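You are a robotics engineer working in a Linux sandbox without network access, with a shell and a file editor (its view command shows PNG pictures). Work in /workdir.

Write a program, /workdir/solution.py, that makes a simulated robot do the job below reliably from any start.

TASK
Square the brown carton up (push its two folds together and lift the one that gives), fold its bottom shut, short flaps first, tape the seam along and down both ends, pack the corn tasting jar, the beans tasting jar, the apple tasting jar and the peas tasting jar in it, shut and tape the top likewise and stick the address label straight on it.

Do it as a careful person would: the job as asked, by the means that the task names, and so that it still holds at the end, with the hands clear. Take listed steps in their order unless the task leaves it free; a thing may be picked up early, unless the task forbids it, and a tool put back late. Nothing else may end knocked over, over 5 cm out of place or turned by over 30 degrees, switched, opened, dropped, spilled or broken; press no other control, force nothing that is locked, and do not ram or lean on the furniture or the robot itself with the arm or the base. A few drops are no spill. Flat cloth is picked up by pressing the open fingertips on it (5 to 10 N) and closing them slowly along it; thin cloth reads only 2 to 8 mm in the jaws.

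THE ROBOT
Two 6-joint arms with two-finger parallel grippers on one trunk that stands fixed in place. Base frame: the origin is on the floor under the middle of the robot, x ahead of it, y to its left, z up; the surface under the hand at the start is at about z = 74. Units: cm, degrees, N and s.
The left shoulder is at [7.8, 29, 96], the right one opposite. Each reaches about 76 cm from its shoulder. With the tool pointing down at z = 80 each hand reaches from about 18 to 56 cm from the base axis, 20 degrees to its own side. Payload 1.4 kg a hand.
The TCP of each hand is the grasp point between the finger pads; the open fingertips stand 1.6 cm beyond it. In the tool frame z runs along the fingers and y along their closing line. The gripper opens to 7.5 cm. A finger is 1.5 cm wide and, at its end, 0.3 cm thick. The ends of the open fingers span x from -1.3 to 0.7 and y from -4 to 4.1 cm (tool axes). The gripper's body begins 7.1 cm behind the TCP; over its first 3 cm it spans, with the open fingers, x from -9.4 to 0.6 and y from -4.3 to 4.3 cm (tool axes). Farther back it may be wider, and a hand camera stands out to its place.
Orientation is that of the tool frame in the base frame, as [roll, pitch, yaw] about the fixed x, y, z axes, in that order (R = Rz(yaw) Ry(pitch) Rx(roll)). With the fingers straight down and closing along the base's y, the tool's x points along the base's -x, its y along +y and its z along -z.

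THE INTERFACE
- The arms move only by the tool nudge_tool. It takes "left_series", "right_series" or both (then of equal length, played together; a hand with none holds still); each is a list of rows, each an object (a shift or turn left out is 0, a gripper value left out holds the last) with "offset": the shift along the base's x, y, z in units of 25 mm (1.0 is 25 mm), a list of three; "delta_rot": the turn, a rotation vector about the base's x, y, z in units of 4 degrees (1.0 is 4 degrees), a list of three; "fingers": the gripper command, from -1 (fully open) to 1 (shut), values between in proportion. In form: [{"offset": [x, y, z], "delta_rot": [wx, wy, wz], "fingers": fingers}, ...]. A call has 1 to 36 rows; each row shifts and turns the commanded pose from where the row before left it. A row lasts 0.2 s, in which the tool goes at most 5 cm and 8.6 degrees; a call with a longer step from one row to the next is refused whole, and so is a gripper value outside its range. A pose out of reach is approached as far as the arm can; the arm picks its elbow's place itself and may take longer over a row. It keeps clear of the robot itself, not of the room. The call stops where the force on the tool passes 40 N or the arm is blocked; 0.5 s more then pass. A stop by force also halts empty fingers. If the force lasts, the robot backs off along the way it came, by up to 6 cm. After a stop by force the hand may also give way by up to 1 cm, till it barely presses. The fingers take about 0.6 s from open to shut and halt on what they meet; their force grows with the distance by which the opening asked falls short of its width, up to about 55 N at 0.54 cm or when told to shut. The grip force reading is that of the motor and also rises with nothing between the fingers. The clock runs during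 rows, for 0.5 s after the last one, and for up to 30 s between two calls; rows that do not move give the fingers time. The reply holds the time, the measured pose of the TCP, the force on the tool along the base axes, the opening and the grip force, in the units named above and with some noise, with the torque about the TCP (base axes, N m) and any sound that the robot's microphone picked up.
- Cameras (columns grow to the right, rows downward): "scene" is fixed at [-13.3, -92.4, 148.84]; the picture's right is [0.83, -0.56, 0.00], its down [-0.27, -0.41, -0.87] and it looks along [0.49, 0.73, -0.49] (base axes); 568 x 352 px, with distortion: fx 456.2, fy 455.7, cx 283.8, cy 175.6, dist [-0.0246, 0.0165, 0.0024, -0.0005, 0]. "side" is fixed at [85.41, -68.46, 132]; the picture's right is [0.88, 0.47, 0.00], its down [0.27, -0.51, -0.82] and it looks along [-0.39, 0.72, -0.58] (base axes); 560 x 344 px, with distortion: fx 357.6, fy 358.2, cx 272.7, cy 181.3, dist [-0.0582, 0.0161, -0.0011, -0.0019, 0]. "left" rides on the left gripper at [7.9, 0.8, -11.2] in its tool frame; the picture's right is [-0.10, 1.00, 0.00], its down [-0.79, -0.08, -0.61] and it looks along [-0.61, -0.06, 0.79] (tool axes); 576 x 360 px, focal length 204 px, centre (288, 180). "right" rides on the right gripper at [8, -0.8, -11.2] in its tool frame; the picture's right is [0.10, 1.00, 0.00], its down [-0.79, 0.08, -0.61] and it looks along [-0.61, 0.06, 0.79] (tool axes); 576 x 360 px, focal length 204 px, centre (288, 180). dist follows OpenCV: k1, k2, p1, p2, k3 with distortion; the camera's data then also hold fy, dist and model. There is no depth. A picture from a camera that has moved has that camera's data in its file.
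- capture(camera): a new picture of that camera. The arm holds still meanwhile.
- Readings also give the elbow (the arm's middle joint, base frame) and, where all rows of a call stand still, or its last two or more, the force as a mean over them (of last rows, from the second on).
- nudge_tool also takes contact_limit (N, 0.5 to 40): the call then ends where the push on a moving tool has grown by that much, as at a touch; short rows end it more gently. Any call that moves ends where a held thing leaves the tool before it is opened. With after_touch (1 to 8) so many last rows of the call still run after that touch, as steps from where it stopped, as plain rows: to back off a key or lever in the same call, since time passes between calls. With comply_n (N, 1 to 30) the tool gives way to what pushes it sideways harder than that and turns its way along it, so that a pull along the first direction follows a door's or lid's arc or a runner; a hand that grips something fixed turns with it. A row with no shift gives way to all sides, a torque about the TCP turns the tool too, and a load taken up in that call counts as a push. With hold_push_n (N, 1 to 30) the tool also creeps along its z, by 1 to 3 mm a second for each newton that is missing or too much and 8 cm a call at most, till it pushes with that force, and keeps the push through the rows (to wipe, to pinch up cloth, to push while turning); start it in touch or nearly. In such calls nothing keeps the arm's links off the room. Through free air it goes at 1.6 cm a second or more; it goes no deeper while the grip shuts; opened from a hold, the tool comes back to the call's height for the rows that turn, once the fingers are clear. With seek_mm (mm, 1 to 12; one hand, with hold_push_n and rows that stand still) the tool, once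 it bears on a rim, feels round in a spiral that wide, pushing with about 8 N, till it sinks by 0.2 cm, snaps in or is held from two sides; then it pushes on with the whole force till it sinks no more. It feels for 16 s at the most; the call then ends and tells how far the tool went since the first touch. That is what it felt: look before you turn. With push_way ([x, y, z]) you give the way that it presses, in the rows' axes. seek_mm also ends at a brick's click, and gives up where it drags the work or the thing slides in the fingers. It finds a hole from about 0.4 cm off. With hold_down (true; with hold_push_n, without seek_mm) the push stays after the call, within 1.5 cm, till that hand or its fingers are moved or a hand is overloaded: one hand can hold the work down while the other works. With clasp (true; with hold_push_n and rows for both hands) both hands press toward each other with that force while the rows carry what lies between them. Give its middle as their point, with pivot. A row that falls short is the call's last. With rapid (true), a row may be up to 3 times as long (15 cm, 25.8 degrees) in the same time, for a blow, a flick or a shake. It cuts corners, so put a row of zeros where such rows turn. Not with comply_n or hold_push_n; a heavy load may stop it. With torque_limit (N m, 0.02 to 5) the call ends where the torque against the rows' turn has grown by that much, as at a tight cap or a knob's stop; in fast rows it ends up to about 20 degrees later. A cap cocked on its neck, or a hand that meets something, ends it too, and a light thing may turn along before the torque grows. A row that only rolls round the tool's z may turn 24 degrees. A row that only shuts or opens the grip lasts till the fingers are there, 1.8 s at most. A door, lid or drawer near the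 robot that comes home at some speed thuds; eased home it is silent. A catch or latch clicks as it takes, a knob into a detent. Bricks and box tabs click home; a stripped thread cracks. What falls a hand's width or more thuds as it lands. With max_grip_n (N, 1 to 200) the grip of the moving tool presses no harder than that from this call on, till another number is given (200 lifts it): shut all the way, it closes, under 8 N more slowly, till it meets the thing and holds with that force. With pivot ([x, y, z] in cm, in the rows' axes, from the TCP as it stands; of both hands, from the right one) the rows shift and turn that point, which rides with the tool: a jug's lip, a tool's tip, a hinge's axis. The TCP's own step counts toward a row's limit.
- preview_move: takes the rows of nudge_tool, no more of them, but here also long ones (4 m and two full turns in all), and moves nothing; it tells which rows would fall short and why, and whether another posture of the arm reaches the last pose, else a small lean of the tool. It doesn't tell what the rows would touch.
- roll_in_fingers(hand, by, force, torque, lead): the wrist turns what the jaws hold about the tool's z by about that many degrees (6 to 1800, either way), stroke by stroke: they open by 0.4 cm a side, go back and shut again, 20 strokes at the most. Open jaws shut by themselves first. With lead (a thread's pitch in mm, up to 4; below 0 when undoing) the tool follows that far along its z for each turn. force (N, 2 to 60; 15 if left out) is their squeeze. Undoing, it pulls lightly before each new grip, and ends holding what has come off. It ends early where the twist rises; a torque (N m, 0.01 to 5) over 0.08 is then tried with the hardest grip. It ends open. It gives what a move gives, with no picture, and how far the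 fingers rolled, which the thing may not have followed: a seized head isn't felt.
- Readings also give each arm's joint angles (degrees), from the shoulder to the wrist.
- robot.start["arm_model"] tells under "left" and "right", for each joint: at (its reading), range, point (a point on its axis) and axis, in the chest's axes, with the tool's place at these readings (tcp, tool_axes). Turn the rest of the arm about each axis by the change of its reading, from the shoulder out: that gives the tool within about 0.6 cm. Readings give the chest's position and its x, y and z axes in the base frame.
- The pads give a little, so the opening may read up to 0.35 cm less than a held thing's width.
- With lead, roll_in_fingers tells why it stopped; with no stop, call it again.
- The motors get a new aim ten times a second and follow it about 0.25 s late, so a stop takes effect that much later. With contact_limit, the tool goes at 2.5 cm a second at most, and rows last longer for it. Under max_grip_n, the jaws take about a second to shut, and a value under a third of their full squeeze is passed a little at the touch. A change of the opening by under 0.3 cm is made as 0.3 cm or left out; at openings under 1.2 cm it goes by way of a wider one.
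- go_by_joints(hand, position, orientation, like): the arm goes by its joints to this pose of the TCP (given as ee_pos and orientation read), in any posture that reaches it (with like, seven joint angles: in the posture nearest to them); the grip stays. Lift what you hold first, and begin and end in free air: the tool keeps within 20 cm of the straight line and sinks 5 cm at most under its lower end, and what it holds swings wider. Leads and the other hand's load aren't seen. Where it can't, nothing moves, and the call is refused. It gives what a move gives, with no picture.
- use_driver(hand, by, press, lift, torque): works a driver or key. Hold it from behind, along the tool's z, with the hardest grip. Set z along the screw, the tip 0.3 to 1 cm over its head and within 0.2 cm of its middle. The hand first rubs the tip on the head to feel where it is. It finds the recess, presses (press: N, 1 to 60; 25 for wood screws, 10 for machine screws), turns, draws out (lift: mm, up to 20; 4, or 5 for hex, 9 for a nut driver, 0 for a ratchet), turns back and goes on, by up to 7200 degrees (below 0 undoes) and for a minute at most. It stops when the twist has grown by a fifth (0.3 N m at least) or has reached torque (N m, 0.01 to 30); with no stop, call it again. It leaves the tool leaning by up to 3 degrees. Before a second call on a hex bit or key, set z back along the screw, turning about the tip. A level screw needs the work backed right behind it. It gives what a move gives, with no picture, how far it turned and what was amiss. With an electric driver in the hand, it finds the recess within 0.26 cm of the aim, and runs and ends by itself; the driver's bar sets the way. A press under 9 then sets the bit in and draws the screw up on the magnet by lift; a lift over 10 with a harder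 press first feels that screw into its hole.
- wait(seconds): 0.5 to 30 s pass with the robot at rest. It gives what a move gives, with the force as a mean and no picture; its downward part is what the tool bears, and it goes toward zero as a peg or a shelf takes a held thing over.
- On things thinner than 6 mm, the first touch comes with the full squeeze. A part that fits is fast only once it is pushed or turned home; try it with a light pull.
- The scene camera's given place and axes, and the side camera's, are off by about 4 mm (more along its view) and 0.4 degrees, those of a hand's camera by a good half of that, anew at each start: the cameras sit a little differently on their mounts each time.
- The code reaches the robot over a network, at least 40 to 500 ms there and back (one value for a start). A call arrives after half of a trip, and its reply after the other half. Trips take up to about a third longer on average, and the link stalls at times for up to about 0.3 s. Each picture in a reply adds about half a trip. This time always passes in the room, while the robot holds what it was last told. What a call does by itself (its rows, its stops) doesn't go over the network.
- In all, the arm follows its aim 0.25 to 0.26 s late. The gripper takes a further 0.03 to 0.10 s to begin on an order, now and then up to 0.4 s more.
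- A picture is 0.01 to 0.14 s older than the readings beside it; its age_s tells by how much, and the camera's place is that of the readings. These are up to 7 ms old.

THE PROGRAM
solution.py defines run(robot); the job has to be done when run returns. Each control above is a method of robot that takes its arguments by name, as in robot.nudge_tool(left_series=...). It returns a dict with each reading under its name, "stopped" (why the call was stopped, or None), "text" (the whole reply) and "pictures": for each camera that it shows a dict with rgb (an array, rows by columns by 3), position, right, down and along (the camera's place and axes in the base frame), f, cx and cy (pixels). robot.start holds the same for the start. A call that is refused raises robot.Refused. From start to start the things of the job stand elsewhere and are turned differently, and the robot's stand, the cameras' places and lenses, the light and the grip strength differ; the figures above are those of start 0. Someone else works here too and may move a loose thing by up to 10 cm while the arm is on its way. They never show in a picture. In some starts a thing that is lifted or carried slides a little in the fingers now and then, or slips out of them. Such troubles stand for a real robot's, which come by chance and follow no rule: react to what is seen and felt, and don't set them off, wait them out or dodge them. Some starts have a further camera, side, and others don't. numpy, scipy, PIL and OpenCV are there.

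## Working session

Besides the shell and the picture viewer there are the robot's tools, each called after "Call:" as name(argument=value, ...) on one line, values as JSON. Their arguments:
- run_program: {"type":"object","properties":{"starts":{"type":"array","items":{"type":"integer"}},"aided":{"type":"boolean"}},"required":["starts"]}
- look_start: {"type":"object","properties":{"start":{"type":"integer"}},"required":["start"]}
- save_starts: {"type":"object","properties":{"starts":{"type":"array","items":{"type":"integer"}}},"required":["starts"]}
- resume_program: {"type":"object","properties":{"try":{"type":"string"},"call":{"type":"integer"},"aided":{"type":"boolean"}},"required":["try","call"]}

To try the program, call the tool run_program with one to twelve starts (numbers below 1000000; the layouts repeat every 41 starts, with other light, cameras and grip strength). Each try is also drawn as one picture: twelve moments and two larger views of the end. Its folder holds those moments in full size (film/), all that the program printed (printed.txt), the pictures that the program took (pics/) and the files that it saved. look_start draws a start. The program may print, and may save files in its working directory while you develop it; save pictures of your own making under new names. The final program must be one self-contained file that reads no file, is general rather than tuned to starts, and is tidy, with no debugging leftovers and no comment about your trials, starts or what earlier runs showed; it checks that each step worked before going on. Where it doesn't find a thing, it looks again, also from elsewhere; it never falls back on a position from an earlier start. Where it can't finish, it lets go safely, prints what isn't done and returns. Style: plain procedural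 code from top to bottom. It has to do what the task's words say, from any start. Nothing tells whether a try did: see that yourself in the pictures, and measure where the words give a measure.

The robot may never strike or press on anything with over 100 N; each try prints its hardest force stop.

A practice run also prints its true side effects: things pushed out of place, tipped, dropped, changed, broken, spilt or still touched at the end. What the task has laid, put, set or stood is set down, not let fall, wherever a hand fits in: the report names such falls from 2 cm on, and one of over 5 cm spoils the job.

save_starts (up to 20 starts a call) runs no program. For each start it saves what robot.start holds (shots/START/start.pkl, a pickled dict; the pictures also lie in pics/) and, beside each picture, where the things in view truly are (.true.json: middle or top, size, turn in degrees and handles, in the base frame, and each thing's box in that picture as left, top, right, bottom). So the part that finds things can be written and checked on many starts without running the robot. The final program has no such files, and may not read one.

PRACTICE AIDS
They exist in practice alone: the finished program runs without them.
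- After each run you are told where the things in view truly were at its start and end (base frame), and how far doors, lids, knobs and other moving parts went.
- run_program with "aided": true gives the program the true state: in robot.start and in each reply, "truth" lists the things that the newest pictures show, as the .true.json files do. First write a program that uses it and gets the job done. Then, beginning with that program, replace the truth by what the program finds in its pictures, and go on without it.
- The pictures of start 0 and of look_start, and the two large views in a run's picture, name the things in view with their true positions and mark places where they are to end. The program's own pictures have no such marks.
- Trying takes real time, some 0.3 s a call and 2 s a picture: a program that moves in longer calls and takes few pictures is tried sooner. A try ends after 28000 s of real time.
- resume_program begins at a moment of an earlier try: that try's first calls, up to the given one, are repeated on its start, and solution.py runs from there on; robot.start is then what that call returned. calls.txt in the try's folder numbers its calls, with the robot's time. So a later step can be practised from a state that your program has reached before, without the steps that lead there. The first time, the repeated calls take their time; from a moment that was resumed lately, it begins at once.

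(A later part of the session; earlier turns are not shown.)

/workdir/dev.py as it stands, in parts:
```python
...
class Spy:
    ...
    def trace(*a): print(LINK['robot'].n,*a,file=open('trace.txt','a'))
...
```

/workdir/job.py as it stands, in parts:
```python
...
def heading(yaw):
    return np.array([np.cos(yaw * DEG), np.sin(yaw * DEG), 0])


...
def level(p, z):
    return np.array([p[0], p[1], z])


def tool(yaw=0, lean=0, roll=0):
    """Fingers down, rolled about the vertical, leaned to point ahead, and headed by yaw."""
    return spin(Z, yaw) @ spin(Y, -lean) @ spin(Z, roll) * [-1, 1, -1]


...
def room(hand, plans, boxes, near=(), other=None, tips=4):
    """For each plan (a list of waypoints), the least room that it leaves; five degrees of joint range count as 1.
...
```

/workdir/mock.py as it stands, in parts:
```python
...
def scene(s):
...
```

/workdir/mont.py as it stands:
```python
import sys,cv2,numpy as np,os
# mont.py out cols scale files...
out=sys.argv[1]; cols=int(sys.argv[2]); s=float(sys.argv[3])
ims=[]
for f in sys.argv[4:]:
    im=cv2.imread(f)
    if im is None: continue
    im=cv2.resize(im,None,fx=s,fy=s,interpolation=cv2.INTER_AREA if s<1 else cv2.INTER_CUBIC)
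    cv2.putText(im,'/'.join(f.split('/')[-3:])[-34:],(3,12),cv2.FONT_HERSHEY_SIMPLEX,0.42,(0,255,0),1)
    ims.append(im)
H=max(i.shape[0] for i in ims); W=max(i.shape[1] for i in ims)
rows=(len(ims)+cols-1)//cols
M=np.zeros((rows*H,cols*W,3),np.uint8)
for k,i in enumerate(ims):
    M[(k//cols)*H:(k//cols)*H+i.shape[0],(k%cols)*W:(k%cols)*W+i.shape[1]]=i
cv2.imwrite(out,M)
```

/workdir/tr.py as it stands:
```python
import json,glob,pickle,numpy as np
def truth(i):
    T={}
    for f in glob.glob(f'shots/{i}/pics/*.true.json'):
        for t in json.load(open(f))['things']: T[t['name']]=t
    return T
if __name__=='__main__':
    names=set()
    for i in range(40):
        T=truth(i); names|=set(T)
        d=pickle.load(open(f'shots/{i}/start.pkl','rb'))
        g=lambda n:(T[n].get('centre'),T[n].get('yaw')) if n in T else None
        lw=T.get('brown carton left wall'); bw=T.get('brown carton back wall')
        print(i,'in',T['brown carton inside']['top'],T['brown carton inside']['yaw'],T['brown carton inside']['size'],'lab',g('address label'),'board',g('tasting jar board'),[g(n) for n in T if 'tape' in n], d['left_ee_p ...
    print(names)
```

Call:
run_program(starts=[0,36], aided=true)

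```text
start 0: the program ran to its end; ended at 172 s after 100 calls; force stops 0; side effects: none; picture: runs/078_start0/film.png
truly, at the start (base frame, cm): corn tasting jar middle [47.7, 7.6, 77.9], turned 75.0 degrees; brown carton inside top [49.9, -12.7, 81.1], turned -87.0 degrees; beans tasting jar middle [50.0, 16.2, 77.9], turned 75.0 degrees; apple tasting jar middle [39.4, 9.8, 77.9], turned 75.0 degrees; peas tasting jar middle [41.7, 18.5, 77.9], turned 75.0 degrees; address label middle [60.7, 15.8, 81.5], turned -85.0 degrees; brown carton left bottom flap middle [46.2, -10.1, 74.8], turned to 0.0 degrees (shut 90.0, open 0.0); brown carton front bottom flap middle [45.9, -12.9, 74.2], turned to 0.0 degrees (shut 90.0, open 0.0); tasting jar board middle [44.7, 13.0, 74.4], turned 75.0 degrees; brown carton left wall middle [53.8, -9.7, 74.8], turned to 2.0 degrees (shut 90.0, open 0.0); brown carton back bottom flap middle [46.5, -26.3, 75.0], turned to 0.0 degrees (shut 90.0, open 0.0); brown carton right bottom flap middle [47.0, -29.1, 74.4], turned to -0.0 degrees (shut 90.0, open 0.0); brown carton back wall middle [54.5, -26.0, 75.0], turned to 178.0 degrees (shut 90.0, open 0.0); brown carton left top flap middle [61.4, -9.4, 74.8], turned to 0.0 degrees (shut 90.0, open 0.0); brown carton right wall middle [54.6, -28.8, 74.4], turned to 2.0 degrees (shut 90.0, open 0.0); brown carton front top flap middle [61.9, -12.2, 74.2], turned to 0.0 degrees (shut 90.0, open 0.0)
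truly, at the end (base frame, cm): brown carton middle [53.2, -19.5, 74.2], turned -147.0 degrees; corn tasting jar middle [47.7, 7.6, 77.9], turned 75.0 degrees; brown carton inside top [51.0, -16.2, 81.1], turned -147.0 degrees; beans tasting jar middle [50.0, 16.2, 77.9], turned 75.0 degrees; apple tasting jar middle [39.4, 9.8, 77.9], turned 75.0 degrees; peas tasting jar middle [41.7, 18.5, 77.9], turned 75.0 degrees; address label middle [60.7, 15.8, 81.5], turned -85.0 degrees; brown carton back bottom flap middle [42.2, -17.8, 87.1], turned to -32.9 degrees (shut 90.0, open 0.0); brown carton back wall middle [46.3, -24.0, 85.2], turned to 127.7 degrees (shut 90.0, open 0.0); brown carton right bottom flap middle [37.5, -20.7, 79.6], turned to -0.1 degrees (shut 90.0, open 0.0); brown carton right wall middle [41.7, -27.1, 79.6], turned to 52.3 degrees (shut 90.0, open 0.0); brown carton back top flap middle [50.7, -30.7, 85.2], turned to 0.0 degrees (shut 90.0, open 0.0); brown carton left bottom flap middle [53.6, -10.1, 79.8], turned to 0.0 degrees (shut 90.0, open 0.0); tasting jar board middle [44.7, 13.0, 74.4], turned 75.0 degrees; brown carton right top flap middle [45.9, -33.4, 79.6], turned to 0.5 degrees (shut 90.0, open 0.0); brown carton front bottom flap middle [48.8, -12.8, 74.3], turned to 1.3 degrees (shut 90.0, open 0.0)
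truly, parts that move: brown carton left bottom flap turns from 90 (shut) to 0 (open) degrees: 0 at the start, 0 to 0 on the way, 0 at the end; brown carton front bottom flap turns from 90 (shut) to 0 (open) degrees: 0 at the start, 0 to 1.3 on the way, 1.3 at the end; brown carton left wall turns from 90 (shut) to 0 (open) degrees: 2 at the start, 2 to 135 on the way, 52.3 at the end; brown carton back bottom flap turns from 90 (shut) to 0 (open) degrees: 0 at the start, -68 to 0 on the way, -32.9 at the end; brown carton right bottom flap turns from 90 (shut) to 0 (open) degrees: -0 at the start, -0.1 to -0 on the way, -0.1 at the end; brown carton back wall turns from 90 (shut) to 0 (open) degrees: 178 at the start, 45 to 178 on the way, 127.7 at the end; brown carton left top flap turns from 90 (shut) to 0 (open) degrees: 0 at the start, -1.2 to 1.1 on the way, -1.2 at the end; brown carton right wall turns from 90 (shut) to 0 (open) degrees: 2 at the start, 2 to 135 on the way, 52.3 at the end
== found n46 t74
see 0.47 n79 t134 est 54.4 -16.9 y-90 s84 0 0 0 1 | true d0.0 0.1 0.0 r0 0 0 s84 0 0 0 0
== squared n80 t136
see 0.47 n84 t139 est 54.4 -16.8 y-90 s84 -1 0 -1 -1 | true d0.0 0.0 0.0 r0 0 0 s84 0 0 0 0
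see 0.27 n99 t166 est 40.9 -0.1 y0 s89 -16 2 -2 -13 | true d8.8 -21.6 -5.7 r87 25 27 s52 ? ? 0 0
== stood n100 t171

start 36: the program ran to its end; ended at 170 s after 106 calls; force stops 1, the hardest at 50 N; side effects: gift right is still touched; gift back is still touched; picture: runs/078_start36/film.png
truly, at the start (base frame, cm): brown carton middle [46.2, -9.0, 74.2], turned 15.0 degrees; corn tasting jar middle [37.4, 24.8, 77.9], turned 8.0 degrees; brown carton inside top [47.2, -12.8, 81.1], turned 15.0 degrees; beans tasting jar middle [46.4, 26.1, 77.9], turned 8.0 degrees; apple tasting jar middle [36.2, 33.3, 77.9], turned 8.0 degrees; peas tasting jar middle [45.1, 34.6, 77.9], turned 8.0 degrees; address label middle [58.7, 23.4, 81.5], turned -69.0 degrees; brown carton left top flap middle [41.6, -2.3, 74.8], turned to 0.0 degrees (shut 90.0, open 0.0); brown carton left wall middle [43.5, -9.7, 74.8], turned to 2.0 degrees (shut 90.0, open 0.0); brown carton front top flap middle [44.2, -1.2, 74.2], turned to 0.0 degrees (shut 90.0, open 0.0); tasting jar board middle [41.3, 29.7, 74.4], turned 8.0 degrees; brown carton left bottom flap middle [45.5, -17.0, 74.8], turned to 0.0 degrees (shut 90.0, open 0.0); brown carton front bottom flap middle [48.2, -16.7, 74.2], turned to 0.0 degrees (shut 90.0, open 0.0); brown carton back top flap middle [57.2, 2.2, 75.0], turned to 0.0 degrees (shut 90.0, open 0.0); brown carton back wall middle [59.3, -5.6, 75.0], turned to 178.0 degrees (shut 90.0, open 0.0); label feeder middle [61.8, 24.6, 77.7], turned -69.0 degrees
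truly, at the end (base frame, cm): brown carton middle [40.6, -1.2, 74.2], turned -55.0 degrees; corn tasting jar middle [37.4, 24.8, 77.9], turned 8.0 degrees; brown carton inside top [37.3, -3.5, 81.1], turned -55.0 degrees; beans tasting jar middle [46.4, 26.1, 77.9], turned 8.0 degrees; apple tasting jar middle [36.2, 33.3, 77.9], turned 8.0 degrees; peas tasting jar middle [45.1, 34.6, 77.9], turned 8.0 degrees; address label middle [58.7, 23.4, 81.5], turned -69.0 degrees; brown carton back wall middle [35.1, 6.6, 84.1], turned to 45.0 degrees (shut 90.0, open 0.0); brown carton right wall middle [43.4, -5.1, 79.3], turned to 135.0 degrees (shut 90.0, open 0.0); brown carton back bottom flap middle [28.5, 2.0, 84.1], turned to 0.2 degrees (shut 90.0, open 0.0); brown carton right bottom flap middle [37.2, -9.5, 79.2], turned to 0.2 degrees (shut 90.0, open 0.0); brown carton back top flap middle [41.6, 11.3, 84.1], turned to 0.0 degrees (shut 90.0, open 0.0); brown carton right top flap middle [49.6, -0.7, 79.2], turned to 0.1 degrees (shut 90.0, open 0.0); brown carton front bottom flap middle [34.0, -5.8, 74.2], turned to 0.1 degrees (shut 90.0, open 0.0); brown carton left wall middle [32.3, 10.6, 79.0], turned to 135.0 degrees (shut 90.0, open 0.0); brown carton front top flap middle [47.1, 3.4, 74.2], turned to 0.1 degrees (shut 90.0, open 0.0)
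truly, parts that move: brown carton left top flap turns from 90 (shut) to 0 (open) degrees: 0 at the start, 0 to 3.4 on the way, 1 at the end; brown carton left wall turns from 90 (shut) to 0 (open) degrees: 2 at the start, 2 to 135 on the way, 135 at the end; brown carton front top flap turns from 90 (shut) to 0 (open) degrees: 0 at the start, 0 to 0.1 on the way, 0.1 at the end; brown carton left bottom flap turns from 90 (shut) to 0 (open) degrees: 0 at the start, 0 to 0 on the way, -0 at the end; brown carton front bottom flap turns from 90 (shut) to 0 (open) degrees: 0 at the start, 0 to 0.1 on the way, 0.1 at the end; brown carton back top flap turns from 90 (shut) to 0 (open) degrees: 0 at the start, 0 to 0 on the way, 0 at the end; brown carton back wall turns from 90 (shut) to 0 (open) degrees: 178 at the start, 45 to 178 on the way, 45 at the end; brown carton back bottom flap turns from 90 (shut) to 0 (open) degrees: 0 at the start, 0 to 0.6 on the way, 0.2 at the end
== found n46 t70
  STOP 104 stopped in row 17 (right hand): the force on the tool passed its limit at 50 N (
  NOTE 104 stops so far: 1, the hardest at 50 N
FAILED squared n104 RuntimeError('a move was cut short') [('overbend', 1193), ('go', 348), ('move', 343), ('need', 288)]
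end n106 t169 est 39.9 0.6 y-54 s98 0 0 0 0 | true d-2.0 2.2 -1.9 r0 0 0 s135 0 0 ? 0
```

```bash
cd /workdir && sed -E 's/ l tip/ l/; s/ r tip/ r/' runs/078_start0/trace.txt | cut -c1-150 | sed -n '9,40p'; ls runs/078_start0/film; sed -n '86,96p' runs/078_start0/calls.txt | tr '\n' ';'; python3 mont.py tmp/a.png 2 0.9 runs/078_start0/film/{08,09,10,11}*
```

```text
16 travel l[41.1 -9.6 96.6] d[ 0.1 -0.1  0.2] F[ 1 -2  1] T[ 0.  0. -0.] w7.5
18 travel l[46.3  8.1 92.6] d[-0.   0.   0.1] F[ 2 -2  0] T[ 0. -0.  0.] w7.5
20 travel l[32.8 22.8 89.5] d[-0.  -0.2  0. ] F[ 0  1 -1] T[-0. -0. -0.] w7.5
22 travel l[33.  27.1 95.9] d[-0.1 -0.   0.1] F[2 0 1] T[-0.  0. -0.] w7.5
23 travel r[ 31.7 -33.5  89. ] d[-0.   0.   0.1] F[0 1 0] T[0. 0. 0.] w7.5
25 travel r[ 47.4 -45.6 102.7] d[ 0.1 -0.   0.1] F[-2  1 -2] T[ 0. -0. -0.] w7.5
27 travel r[ 32.4 -37.8  88.8] d[0.2 0.2 0. ] F[0 0 0] T[ 0.  0. -0.] w7.5
29 travel r[ 45.9 -20.5  96.7] d[-0.1 -0.1  0. ] F[-2 -2  0] T[-0.  -0.1 -0. ] w7.5
31 travel r[ 31.1  -9.9 104.2] d[ 0.1 -0.  -0.1] F[0 1 0] T[ 0. -0.  0.] w7.5
33 travel r[44.8  8.9 94.6] d[0.1 0.1 0.2] F[0 0 1] T[-0.  0. -0.] w7.5
35 travel r[53.6  1.1 97.5] d[-0.   0.2 -0.1] F[0 0 0] T[-0.  0. -0.] w7.5
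37 travel r[37.8 14.9 91.5] d[-0.  -0.   0.1] F[2 2 1] T[-0.1 -0.   0. ] w7.5
39 travel r[24.4  2.7 88. ] d[ 0.1 -0.2 -0.2] F[1 1 0] T[ 0.  0. -0.] w7.5
41 travel r[ 37.3 -26.4  92.7] d[-0.3  0.   0. ] F[ 2 -1  0] T[-0.  0. -0.] w7.5
43 travel r[ 31.6 -39.4  95.9] d[-0.  -0.1  0.1] F[0 0 0] T[ 0. -0.  0.] w7.5
45 settle corner 22 [31.7 48.8 -0.3] 0.57
45 settle flat carton 22 [ 54.  -19.1 -87. ] 0.42
45 settle label 22 [60.4 15.9  6.3] 0.42
45 settle gun 22 [ 52.5 -53.9  -1.4] 0.51
45 settle board 22 [44.5 13.1 74.9] 0.53
45 settle jar 22 [49.6 16.   0. ] 0.34
45 settle jar 22 [41.4 18.3  0. ] 0.40
45 settle jar 22 [49.6 16.   0. ] 0.34
45 settle jar 22 [47.4  7.6  0. ] 0.38
45 settle jar 22 [49.6 16.   0. ] 0.34
45 settle jar 22 [39.   9.9  0. ] 0.40
45 settle jar 22 [49.6 16.   0. ] 0.34
45 settle jar 22 [56.8 16.4  0. ] 0.29
45 settle jar 22 [44.9 15.1  0. ] 0.22
45 settle jar 22 [56.  27.5  0. ] 0.17
45 settle jar 22 [57.6 14.2  0. ] 0.27
45 settle jar 22 [43.2  7.9  0. ] 0.21
00_0s.png
01_15s.png
02_32s.png
03_47s.png
04_66s.png
05_75s.png
06_92s.png
07_100s.png
08_129s.png
09_140s.png
10_163s.png
11_172s.png
86 143.8 s nudge_tool;87 145.3 s nudge_tool;88 147.5 s nudge_tool;89 150.4 s nudge_tool;90 154.7 s nudge_tool;91 156.3 s nudge_tool;92 157.8 s nudge_tool;93 159.6 s nudge_tool;94 162.1 s nudge_tool;95 162.2 s capture;96 162.6 s capture;
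```

View /workdir/tmp/a.png

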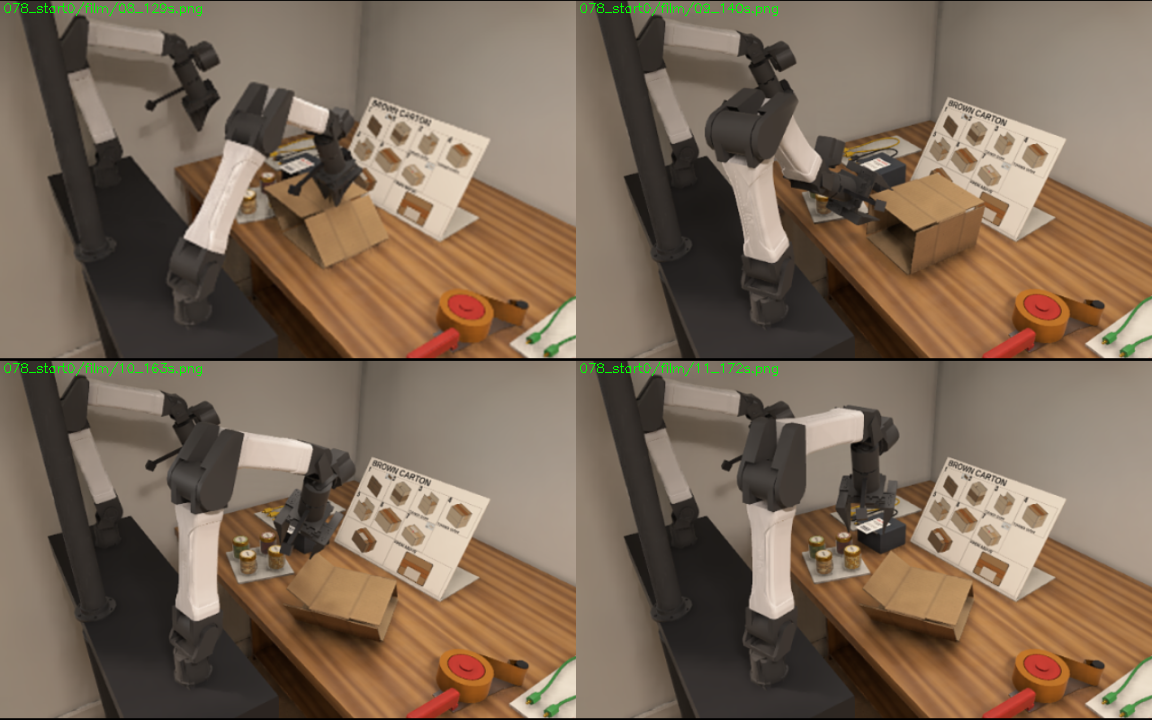

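```bash
cd /workdir && cat > tt.sh <<'EOF'
#!/bin/bash
# tt.sh run from to
awk -v a=$2 -v b=$3 '$1>=a && $1<=b' runs/$1/trace.txt | sed -E 's/ ([lr]) tip/ \1/g; s/ +/ /g; s/\[ /[/g; s/-?0\. /0 /g; s/-?0\.\]/0]/g' | cut -c1-170
EOF
chmod +x tt.sh; ./tt.sh 078_start0 52 94
```

```text
52 travel r[54.8 -35.2 80.7] d[0.1 0.1 0 ] F[0 0 1] T[0 0 0] w4.0
53 raise_walls l[53.3 -1.6 73.8] d[-0.3 0.4 -0.1] F[-4 2 5] T[0 0 0] w0.0 r[54.6 -34.6 74.9] d[-0.1 0 0.2] F[-1 -1 8] T[-0.2 0 0 ] w4.0
54 raise_walls r[54.7 -34.7 75.3] d[0 0 -0.2] F[0 0 0] T[0 0 0] w4.0
55 raise_walls l[53.1 -1.7 73.8] d[-0.5 0.6 -0.1] F[-3 11 7] T[0 0 0] w0.0 r[54.4 -32.4 75.4] d[-0.2 0.5 -0.1] F[-2 -4 0] T[-0.2 0 -0.1] w4.0
56 raise_walls l[52.9 -1.6 73.7] d[-0.7 0.9 -0.2] F[-3 19 6] T[0.2 0 0 ] w0.0 r[54.5 -32.3 76.8] d[-0.1 0.3 -0.3] F[0 -16 0] T[-0.3 -0.1 0 ] w4.1
57 raise_walls l[53.1 -1.7 73.7] d[-0.5 0.6 -0.2] F[-5 9 8] T[0.1 0 0.1] w0.0 r[54.7 -31.4 83. ] d[0.2 -1.4 -0.6] F[2 -10 1] T[-0.2 0 0 ] w4.1
58 raise_walls l[53.2 -1.8 73.8] d[-0.4 0.4 -0.1] F[1 1 7] T[0.1 0 0 ] w0.0 r[54.3 -33. 75.5] d[-0.3 0.1 0 ] F[0 0 -1] T[0 0 0] w4.0
59 raise_walls l[53.5 -2. 79.8] d[-0.1 0 -0.1] F[-1 0 -1] T[0 0 0] w0.0 r[54.6 -34.8 80.5] d[-0.1 -0.1 -0.3] F[-1 1 0] T[0 0 0] w4.0
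60 travel r[54.6 -35.2 80.8] d[-0.1 0 0.1] F[-1 1 0] T[0 0 0] w4.0
61 travel l[53.4 -1.2 78.9] d[-0.1 -0.1 0 ] F[4 -2 0] T[0 0 0.1] w0.0
64 settle flat carton 3 [54.2 -18.8 -87.5] 0.40
65 travel r[54.6 -35.2 80.8] d[-0.1 0 0.1] F[-1 0 1] T[0 0 0] w4.0
66 raise_walls l[53.2 -1.5 73.8] d[-0.4 0.1 -0.1] F[0 1 6] T[0 0 0] w0.0 r[54.5 -34.3 74.9] d[-0.2 -0.1 0.2] F[0 -3 10] T[-0.2 0 0 ] w4.0
67 raise_walls r[54.4 -34.3 75.1] d[-0.2 0 -0.2] F[0 0 -1] T[0 0 0] w4.0
68 raise_walls l[53. -1.4 73.7] d[-0.6 0.5 -0.2] F[-3 10 6] T[0.1 0.1 0 ] w0.0 r[54.4 -32.1 75.3] d[-0.2 0.5 0 ] F[-4 -6 0] T[-0.1 0 0 ] w4.0
69 raise_walls l[52.9 -1.3 73.7] d[-0.7 0.8 -0.2] F[3 17 8] T[0.2 0.1 -0.1] w0.0 r[54.4 -32. 76.5] d[-0.2 0.3 -0.5] F[2 -16 0] T[-0.3 -0.1 -0.1] w4.1
70 raise_walls l[53. -1.4 73.7] d[-0.6 0.5 -0.2] F[-3 9 8] T[0.1 0 0 ] w0.0 r[54.2 -29.5 83.3] d[-0.3 0 -0.3] F[3 -6 2] T[-0.2 0 0 ] w4.0
71 raise_walls l[53.1 -1.5 73.8] d[-0.5 0.4 -0.1] F[-1 8 5] T[-0.7 0 0 ] w0.0 r[54. -19.9 88.3] d[-0.2 -2.5 0.4] F[-3 -10 18] T[0.3 0.1 0.1] w3.9
72 overbend l[53.4 0.4 81.8] d[-0.1 0.1 -0.1] F[4 -1 0] T[0 0 0] w0.0
73 travel l[33.9 27.2 96. ] d[-0.1 0 0 ] F[1 0 0] T[0 0 0] w0.0
74 overbend r[53.2 -11.4 83.4] d[-0.9 2.2 1.5] F[-9 0 32] T[0.3 0.1 0.1] w4.1
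75 overbend r[54.4 -24.6 90.8] d[-0.2 0.1 -0.2] F[-2 0 -2] T[0 0 0] w4.0
76 travel r[48. -19.8 92.8] d[0 0 -0.1] F[2 1 1] T[0 0 0] w7.5
81 travel r[41.5 -17.1 90.8] d[-0.1 0.1 0 ] F[1 0 -1] T[0 0 0] w7.5
85 stand_up r[47.8 -17.3 88.2] d[-0.4 -0.1 -0.1] F[-2 -1 0] T[0 0 0] w7.5
86 stand_up r[48. -17.3 87.6] d[-0.1 -0.1 0 ] F[0 0 -1] T[0 0 0] w5.1
87 stand_up r[47.7 -17.2 90.1] d[-0.2 0 -0.2] F[0 0 -1] T[0 0 0] w2.3
88 set_jaws r[49. -16.8 91.7] d[1. 0.4 1.3] F[1 1 1] T[0.2 -0.4 -0.1] w0.9
89 stand_up r[47.8 -17.4 95.2] d[0.8 -0.2 0.3] F[2 0 1] T[-0.2 -0.3 0 ] w0.3
90 travel r[43.3 -16.5 94.7] d[0.2 -0.1 0.1] F[2 1 2] T[-0.1 -0.1 0.1] w0.3
91 stand_up r[42.7 -16.4 91.9] d[-0.4 0 0.3] F[0 1 3] T[-0.1 0.1 0 ] w0.3
92 set_jaws r[42.8 -16.3 91.9] d[-0.3 0.1 0.2] F[-1 0 0] T[0 0 0] w4.0
93 stand_up r[36.8 -16.8 97.4] d[-0.3 0.1 0.1] F[0 0 0] T[0 0 0] w4.0
94 travel r[38.2 -16.8 95.8] d[-0.3 -0.1 0 ] F[1 1 1] T[0 0 0] w7.5
```

```bash
cd /workdir && python3 -c "
from mock import *
scene(0)
for z in (88,92,96,99):
    o=[]
    for r in (28,32,36,40,44,48,52):
        L=[l for l in range(-40,100,2) if room('right',[[way(level(SHOULDER['right']+r*heading(20),z),tool(10,l,90),3)]],[])[0]>0.6]
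        o.append('%d:%s'%(r,(L[0],L[-1]) if L else None))
    print(z,*o)
"
```

```text
88 28:(-28, 58) 32:(-24, 70) 36:(-18, 74) 40:(-14, 76) 44:(-8, 80) 48:(-2, 84) 52:(8, 86)
92 28:(-22, 64) 32:(-18, 74) 36:(-12, 80) 40:(-8, 82) 44:(-4, 84) 48:(2, 88) 52:(10, 90)
96 28:(-12, 72) 32:(-10, 80) 36:(-6, 86) 40:(-2, 88) 44:(2, 90) 48:(8, 92) 52:(14, 94)
99 28:(-6, 78) 32:(-4, 86) 36:(-2, 90) 40:(2, 92) 44:(6, 92) 48:(12, 96) 52:(18, 98)
```

```bash
cd /workdir && cat flip.py | head -70; cat shut.py | head -120
```

```text
from lib import *
def paddle(h,O,yaw,th,gap=0,toe=11,ahead=2.5):
    f=dirn(yaw); s=np.cross(Z,f)*(1 if h=='left' else -1)
    d=f*np.sin(th*D)-Z*np.cos(th*D); z=d*np.cos(toe*D)-s*np.sin(toe*D); out=s*np.cos(toe*D)+d*np.sin(toe*D); y=out*(1 if h=='left' else -1)
    return O+s*(7.1+gap)+ahead*d-1.6*z+4.1*out,np.c_[np.cross(y,z),y,z],s
def quarter(O,yaw,O1,yaw1,F=8,th=80):
    def P(h,O,yaw,th,gap=0,F=0):
        p,R,s=paddle(h,O,yaw,th,gap); return pressing(h,p,R,-F*s,at=O+7.1*s)
    def mv(*ways,**kw): both([P('left',*w) for w in ways],[P('right',*w) for w in ways],**kw)
    jgo(left=[P('left',O+Z*6,yaw,th-15,4)],right=[P('right',O+Z*6,yaw,th-15,4)],f={'left':-1,'right':-1})
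    mv((O,yaw,th,2),(O,yaw,th,0),step=1); print(brief('left'),brief('right'))
    mv((O,yaw,th,0,F),step=0.3,turn=1); print(brief('left'),brief('right'))
    hi=np.array([*O[:2],90.5]); h1=np.array([*O1[:2],88])
    mv((hi,yaw,th,0,F),step=1.2); carton('up')
    for a in range(0,90,30):
        mv(*[(hi+(h1-hi)*((a+t)/90)**2,yaw+(yaw1-yaw)*(a+t)/90,th-a-t,0,F) for t in range(5,31,5)],step=3,turn=7); print(brief('left'),brief('right')); O2=carton('t%d'%a)[0]
        if O2[2]<80: raise RuntimeError('lost')
    mv((O1+Z*3,yaw1,th-90,0,F),(O1,yaw1,th-90,0,F),step=1); carton('down'); print(brief('left'),brief('right'))
    mv((O1,yaw1,th-90,0,0),step=0.4,turn=1.5); mv((O1,yaw1,th-90,3),(O1+Z*5,yaw1,th-65,4),step=1.5)
def carry(O,yaw,O1,yaw1,F=8,th=25):
    def P(h,O,yaw,gap=0,F=0):
        p,R,s=paddle(h,O,yaw,th,gap,ahead=1.5); return pressing(h,p,R,-F*s,at=O+7.1*s)
    def mv(*ways,**kw): both([P('left',*w) for w in ways],[P('right',*w) for w in ways],**kw)
    jgo(left=[P('left',O+Z*9,yaw,4)],right=[P('right',O+Z*9,yaw,4)],f={'left':-1,'right':-1})
    mv((O,yaw,2),(O,yaw,0),step=1.5); mv((O,yaw,0,F),step=0.4,turn=1.5)
    mv((O+Z*1.5,yaw,0,F),(O1+Z*1.5,yaw1,0,F),(O1,yaw1,0,F),step=1,turn=4)
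    mv((O1,yaw1,0,0),step=0.4,turn=1.5); mv((O1,yaw1,3),(O1+Z*9,yaw1,4),step=1.5)
from lib import *
import geo
def shut(zO):
    def now(tag):
        O,a,b,c=carton(tag+' %s %s'%(force('left').round(),force('right').round())); return np.array([O[0],O[1],zO]),az(a*np.sign(a[0]))
    O,yaw=now('free'); f=dirn(yaw); s=dirn(yaw+90)
    def push(k,t): o=geo.flap_frame(O,yaw,k)[1]; return -(np.cos(t*D)*o+np.sin(t*D)*Z)
    def holder(t,r,F=0):
        R=tool(yaw,15*(1-t/90),90); tip=geo.on_flap(O,yaw,0,t,r,-4); u=R[:,1]*np.sign(R[:,1]@f)
        return pressing('right',tip-3.9*u-1.3*R[:,2],R,F*push(0,t),at=tip-3.9*u*(t>80))
    def P(h,k,t,r,e,R,F=0): return pressing(h,geo.on_flap(O,yaw,k,t,r,e)-1.3*R[:,2],R,F*push(k,t))
    R1=tool(yaw-20,50,-90); sh=lambda w,d:(w[0]+d,w[1])
    jgo(left=[([26,8,94],tool(-40,35,-45)),sh(P('left',2,0,3.5,-3,R1),-3*f+2*Z)],right=[sh(holder(0,4),5*Z+1.5*f)],f={'left':1,'right':-1})
    both([sh(P('left',2,0,3.5,-3,R1),-f)],[sh(holder(0,4),1.5*f)],step=1.2); now('at')
    T=np.arange(0,56,5.)
    both([P('left',2,t,3.5,-3,R1,5*min(1,t/25)) for t in T],[holder(t,4,4.4*min(1,t/25)) for t in T],step=0.6); now('t55')
    go('left',*[P('left',2,t,3.5-0.8*(t-55)/40,-3,R1,6) for t in np.arange(60,101,5.)],step=0.6); now('n100')
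    go('right',*[holder(t,4+1.8*min(1,(t-55)/20),4.4) for t in np.arange(60,96,5.)],step=0.5); now('hold')
    R2=tool(yaw-70,70,0)
    go('left',P('left',2,90,2.7,-3,R1),sh(P('left',2,90,2.7,-3,R1),-6*f+2*Z),step=1); now('away'); cap('right')
    jgo(left=[([26,6,90],tool(-40,55,-45)),sh(P('left',1,0,5,3,R2),3*s)])
    go('left',*[P('left',1,t,5,3,R2,5.5*min(1,t/25)) for t in T],step=0.6); now('l55')
    R3=tool(yaw+75,50,-60); R4=tool(yaw-42,52)
    go('right',sh(holder(90,5.8),0*Z),sh(holder(90,5.8),9*Z),step=1.2); now('out')
    jgo(right=[sh(holder(90,5.8),9*Z-6*s),sh(P('right',3,0,5,3,R3),-5*s+3*Z)],f={'right':1})
    both([P('left',1,55,5,3,R4,5.5)],[P('right',3,-8,5,3,R3)],step=1,turn=3); now('set')
    go('right',*[P('right',3,t,5,3,R3,5.5*min(1,t/25)) for t in T],step=0.6); now('r55')
    T=np.arange(60,96,5.)
    both([P('left',1,t,5,3,R4,6) for t in T],[P('right',3,t,5,3,R3,8) for t in T],step=0.6); O,yaw=now('90')
    top=np.array([O[0],O[1],zO+4.75]); f=dirn(yaw); s=dirn(yaw+90)
    Rt=Rot.from_rotvec(-12*D*f).as_matrix()@R4
    go('left',pressing('left',top-4*f+1.0*Z-1.45*Rt[:,2],Rt,-6*Z),step=0.6,turn=3,f=-1); now('open')
    go('left',pressing('left',top-4*f+0.4*Z-1.45*R4[:,2],R4,-14*Z),step=0.4,turn=3); now('level')
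    go('right',P('right',3,90,5,3,R3),sh(P('right',3,90,5,3,R3),3*Z-2*s),([36,-28,94],None)); now('held')
```

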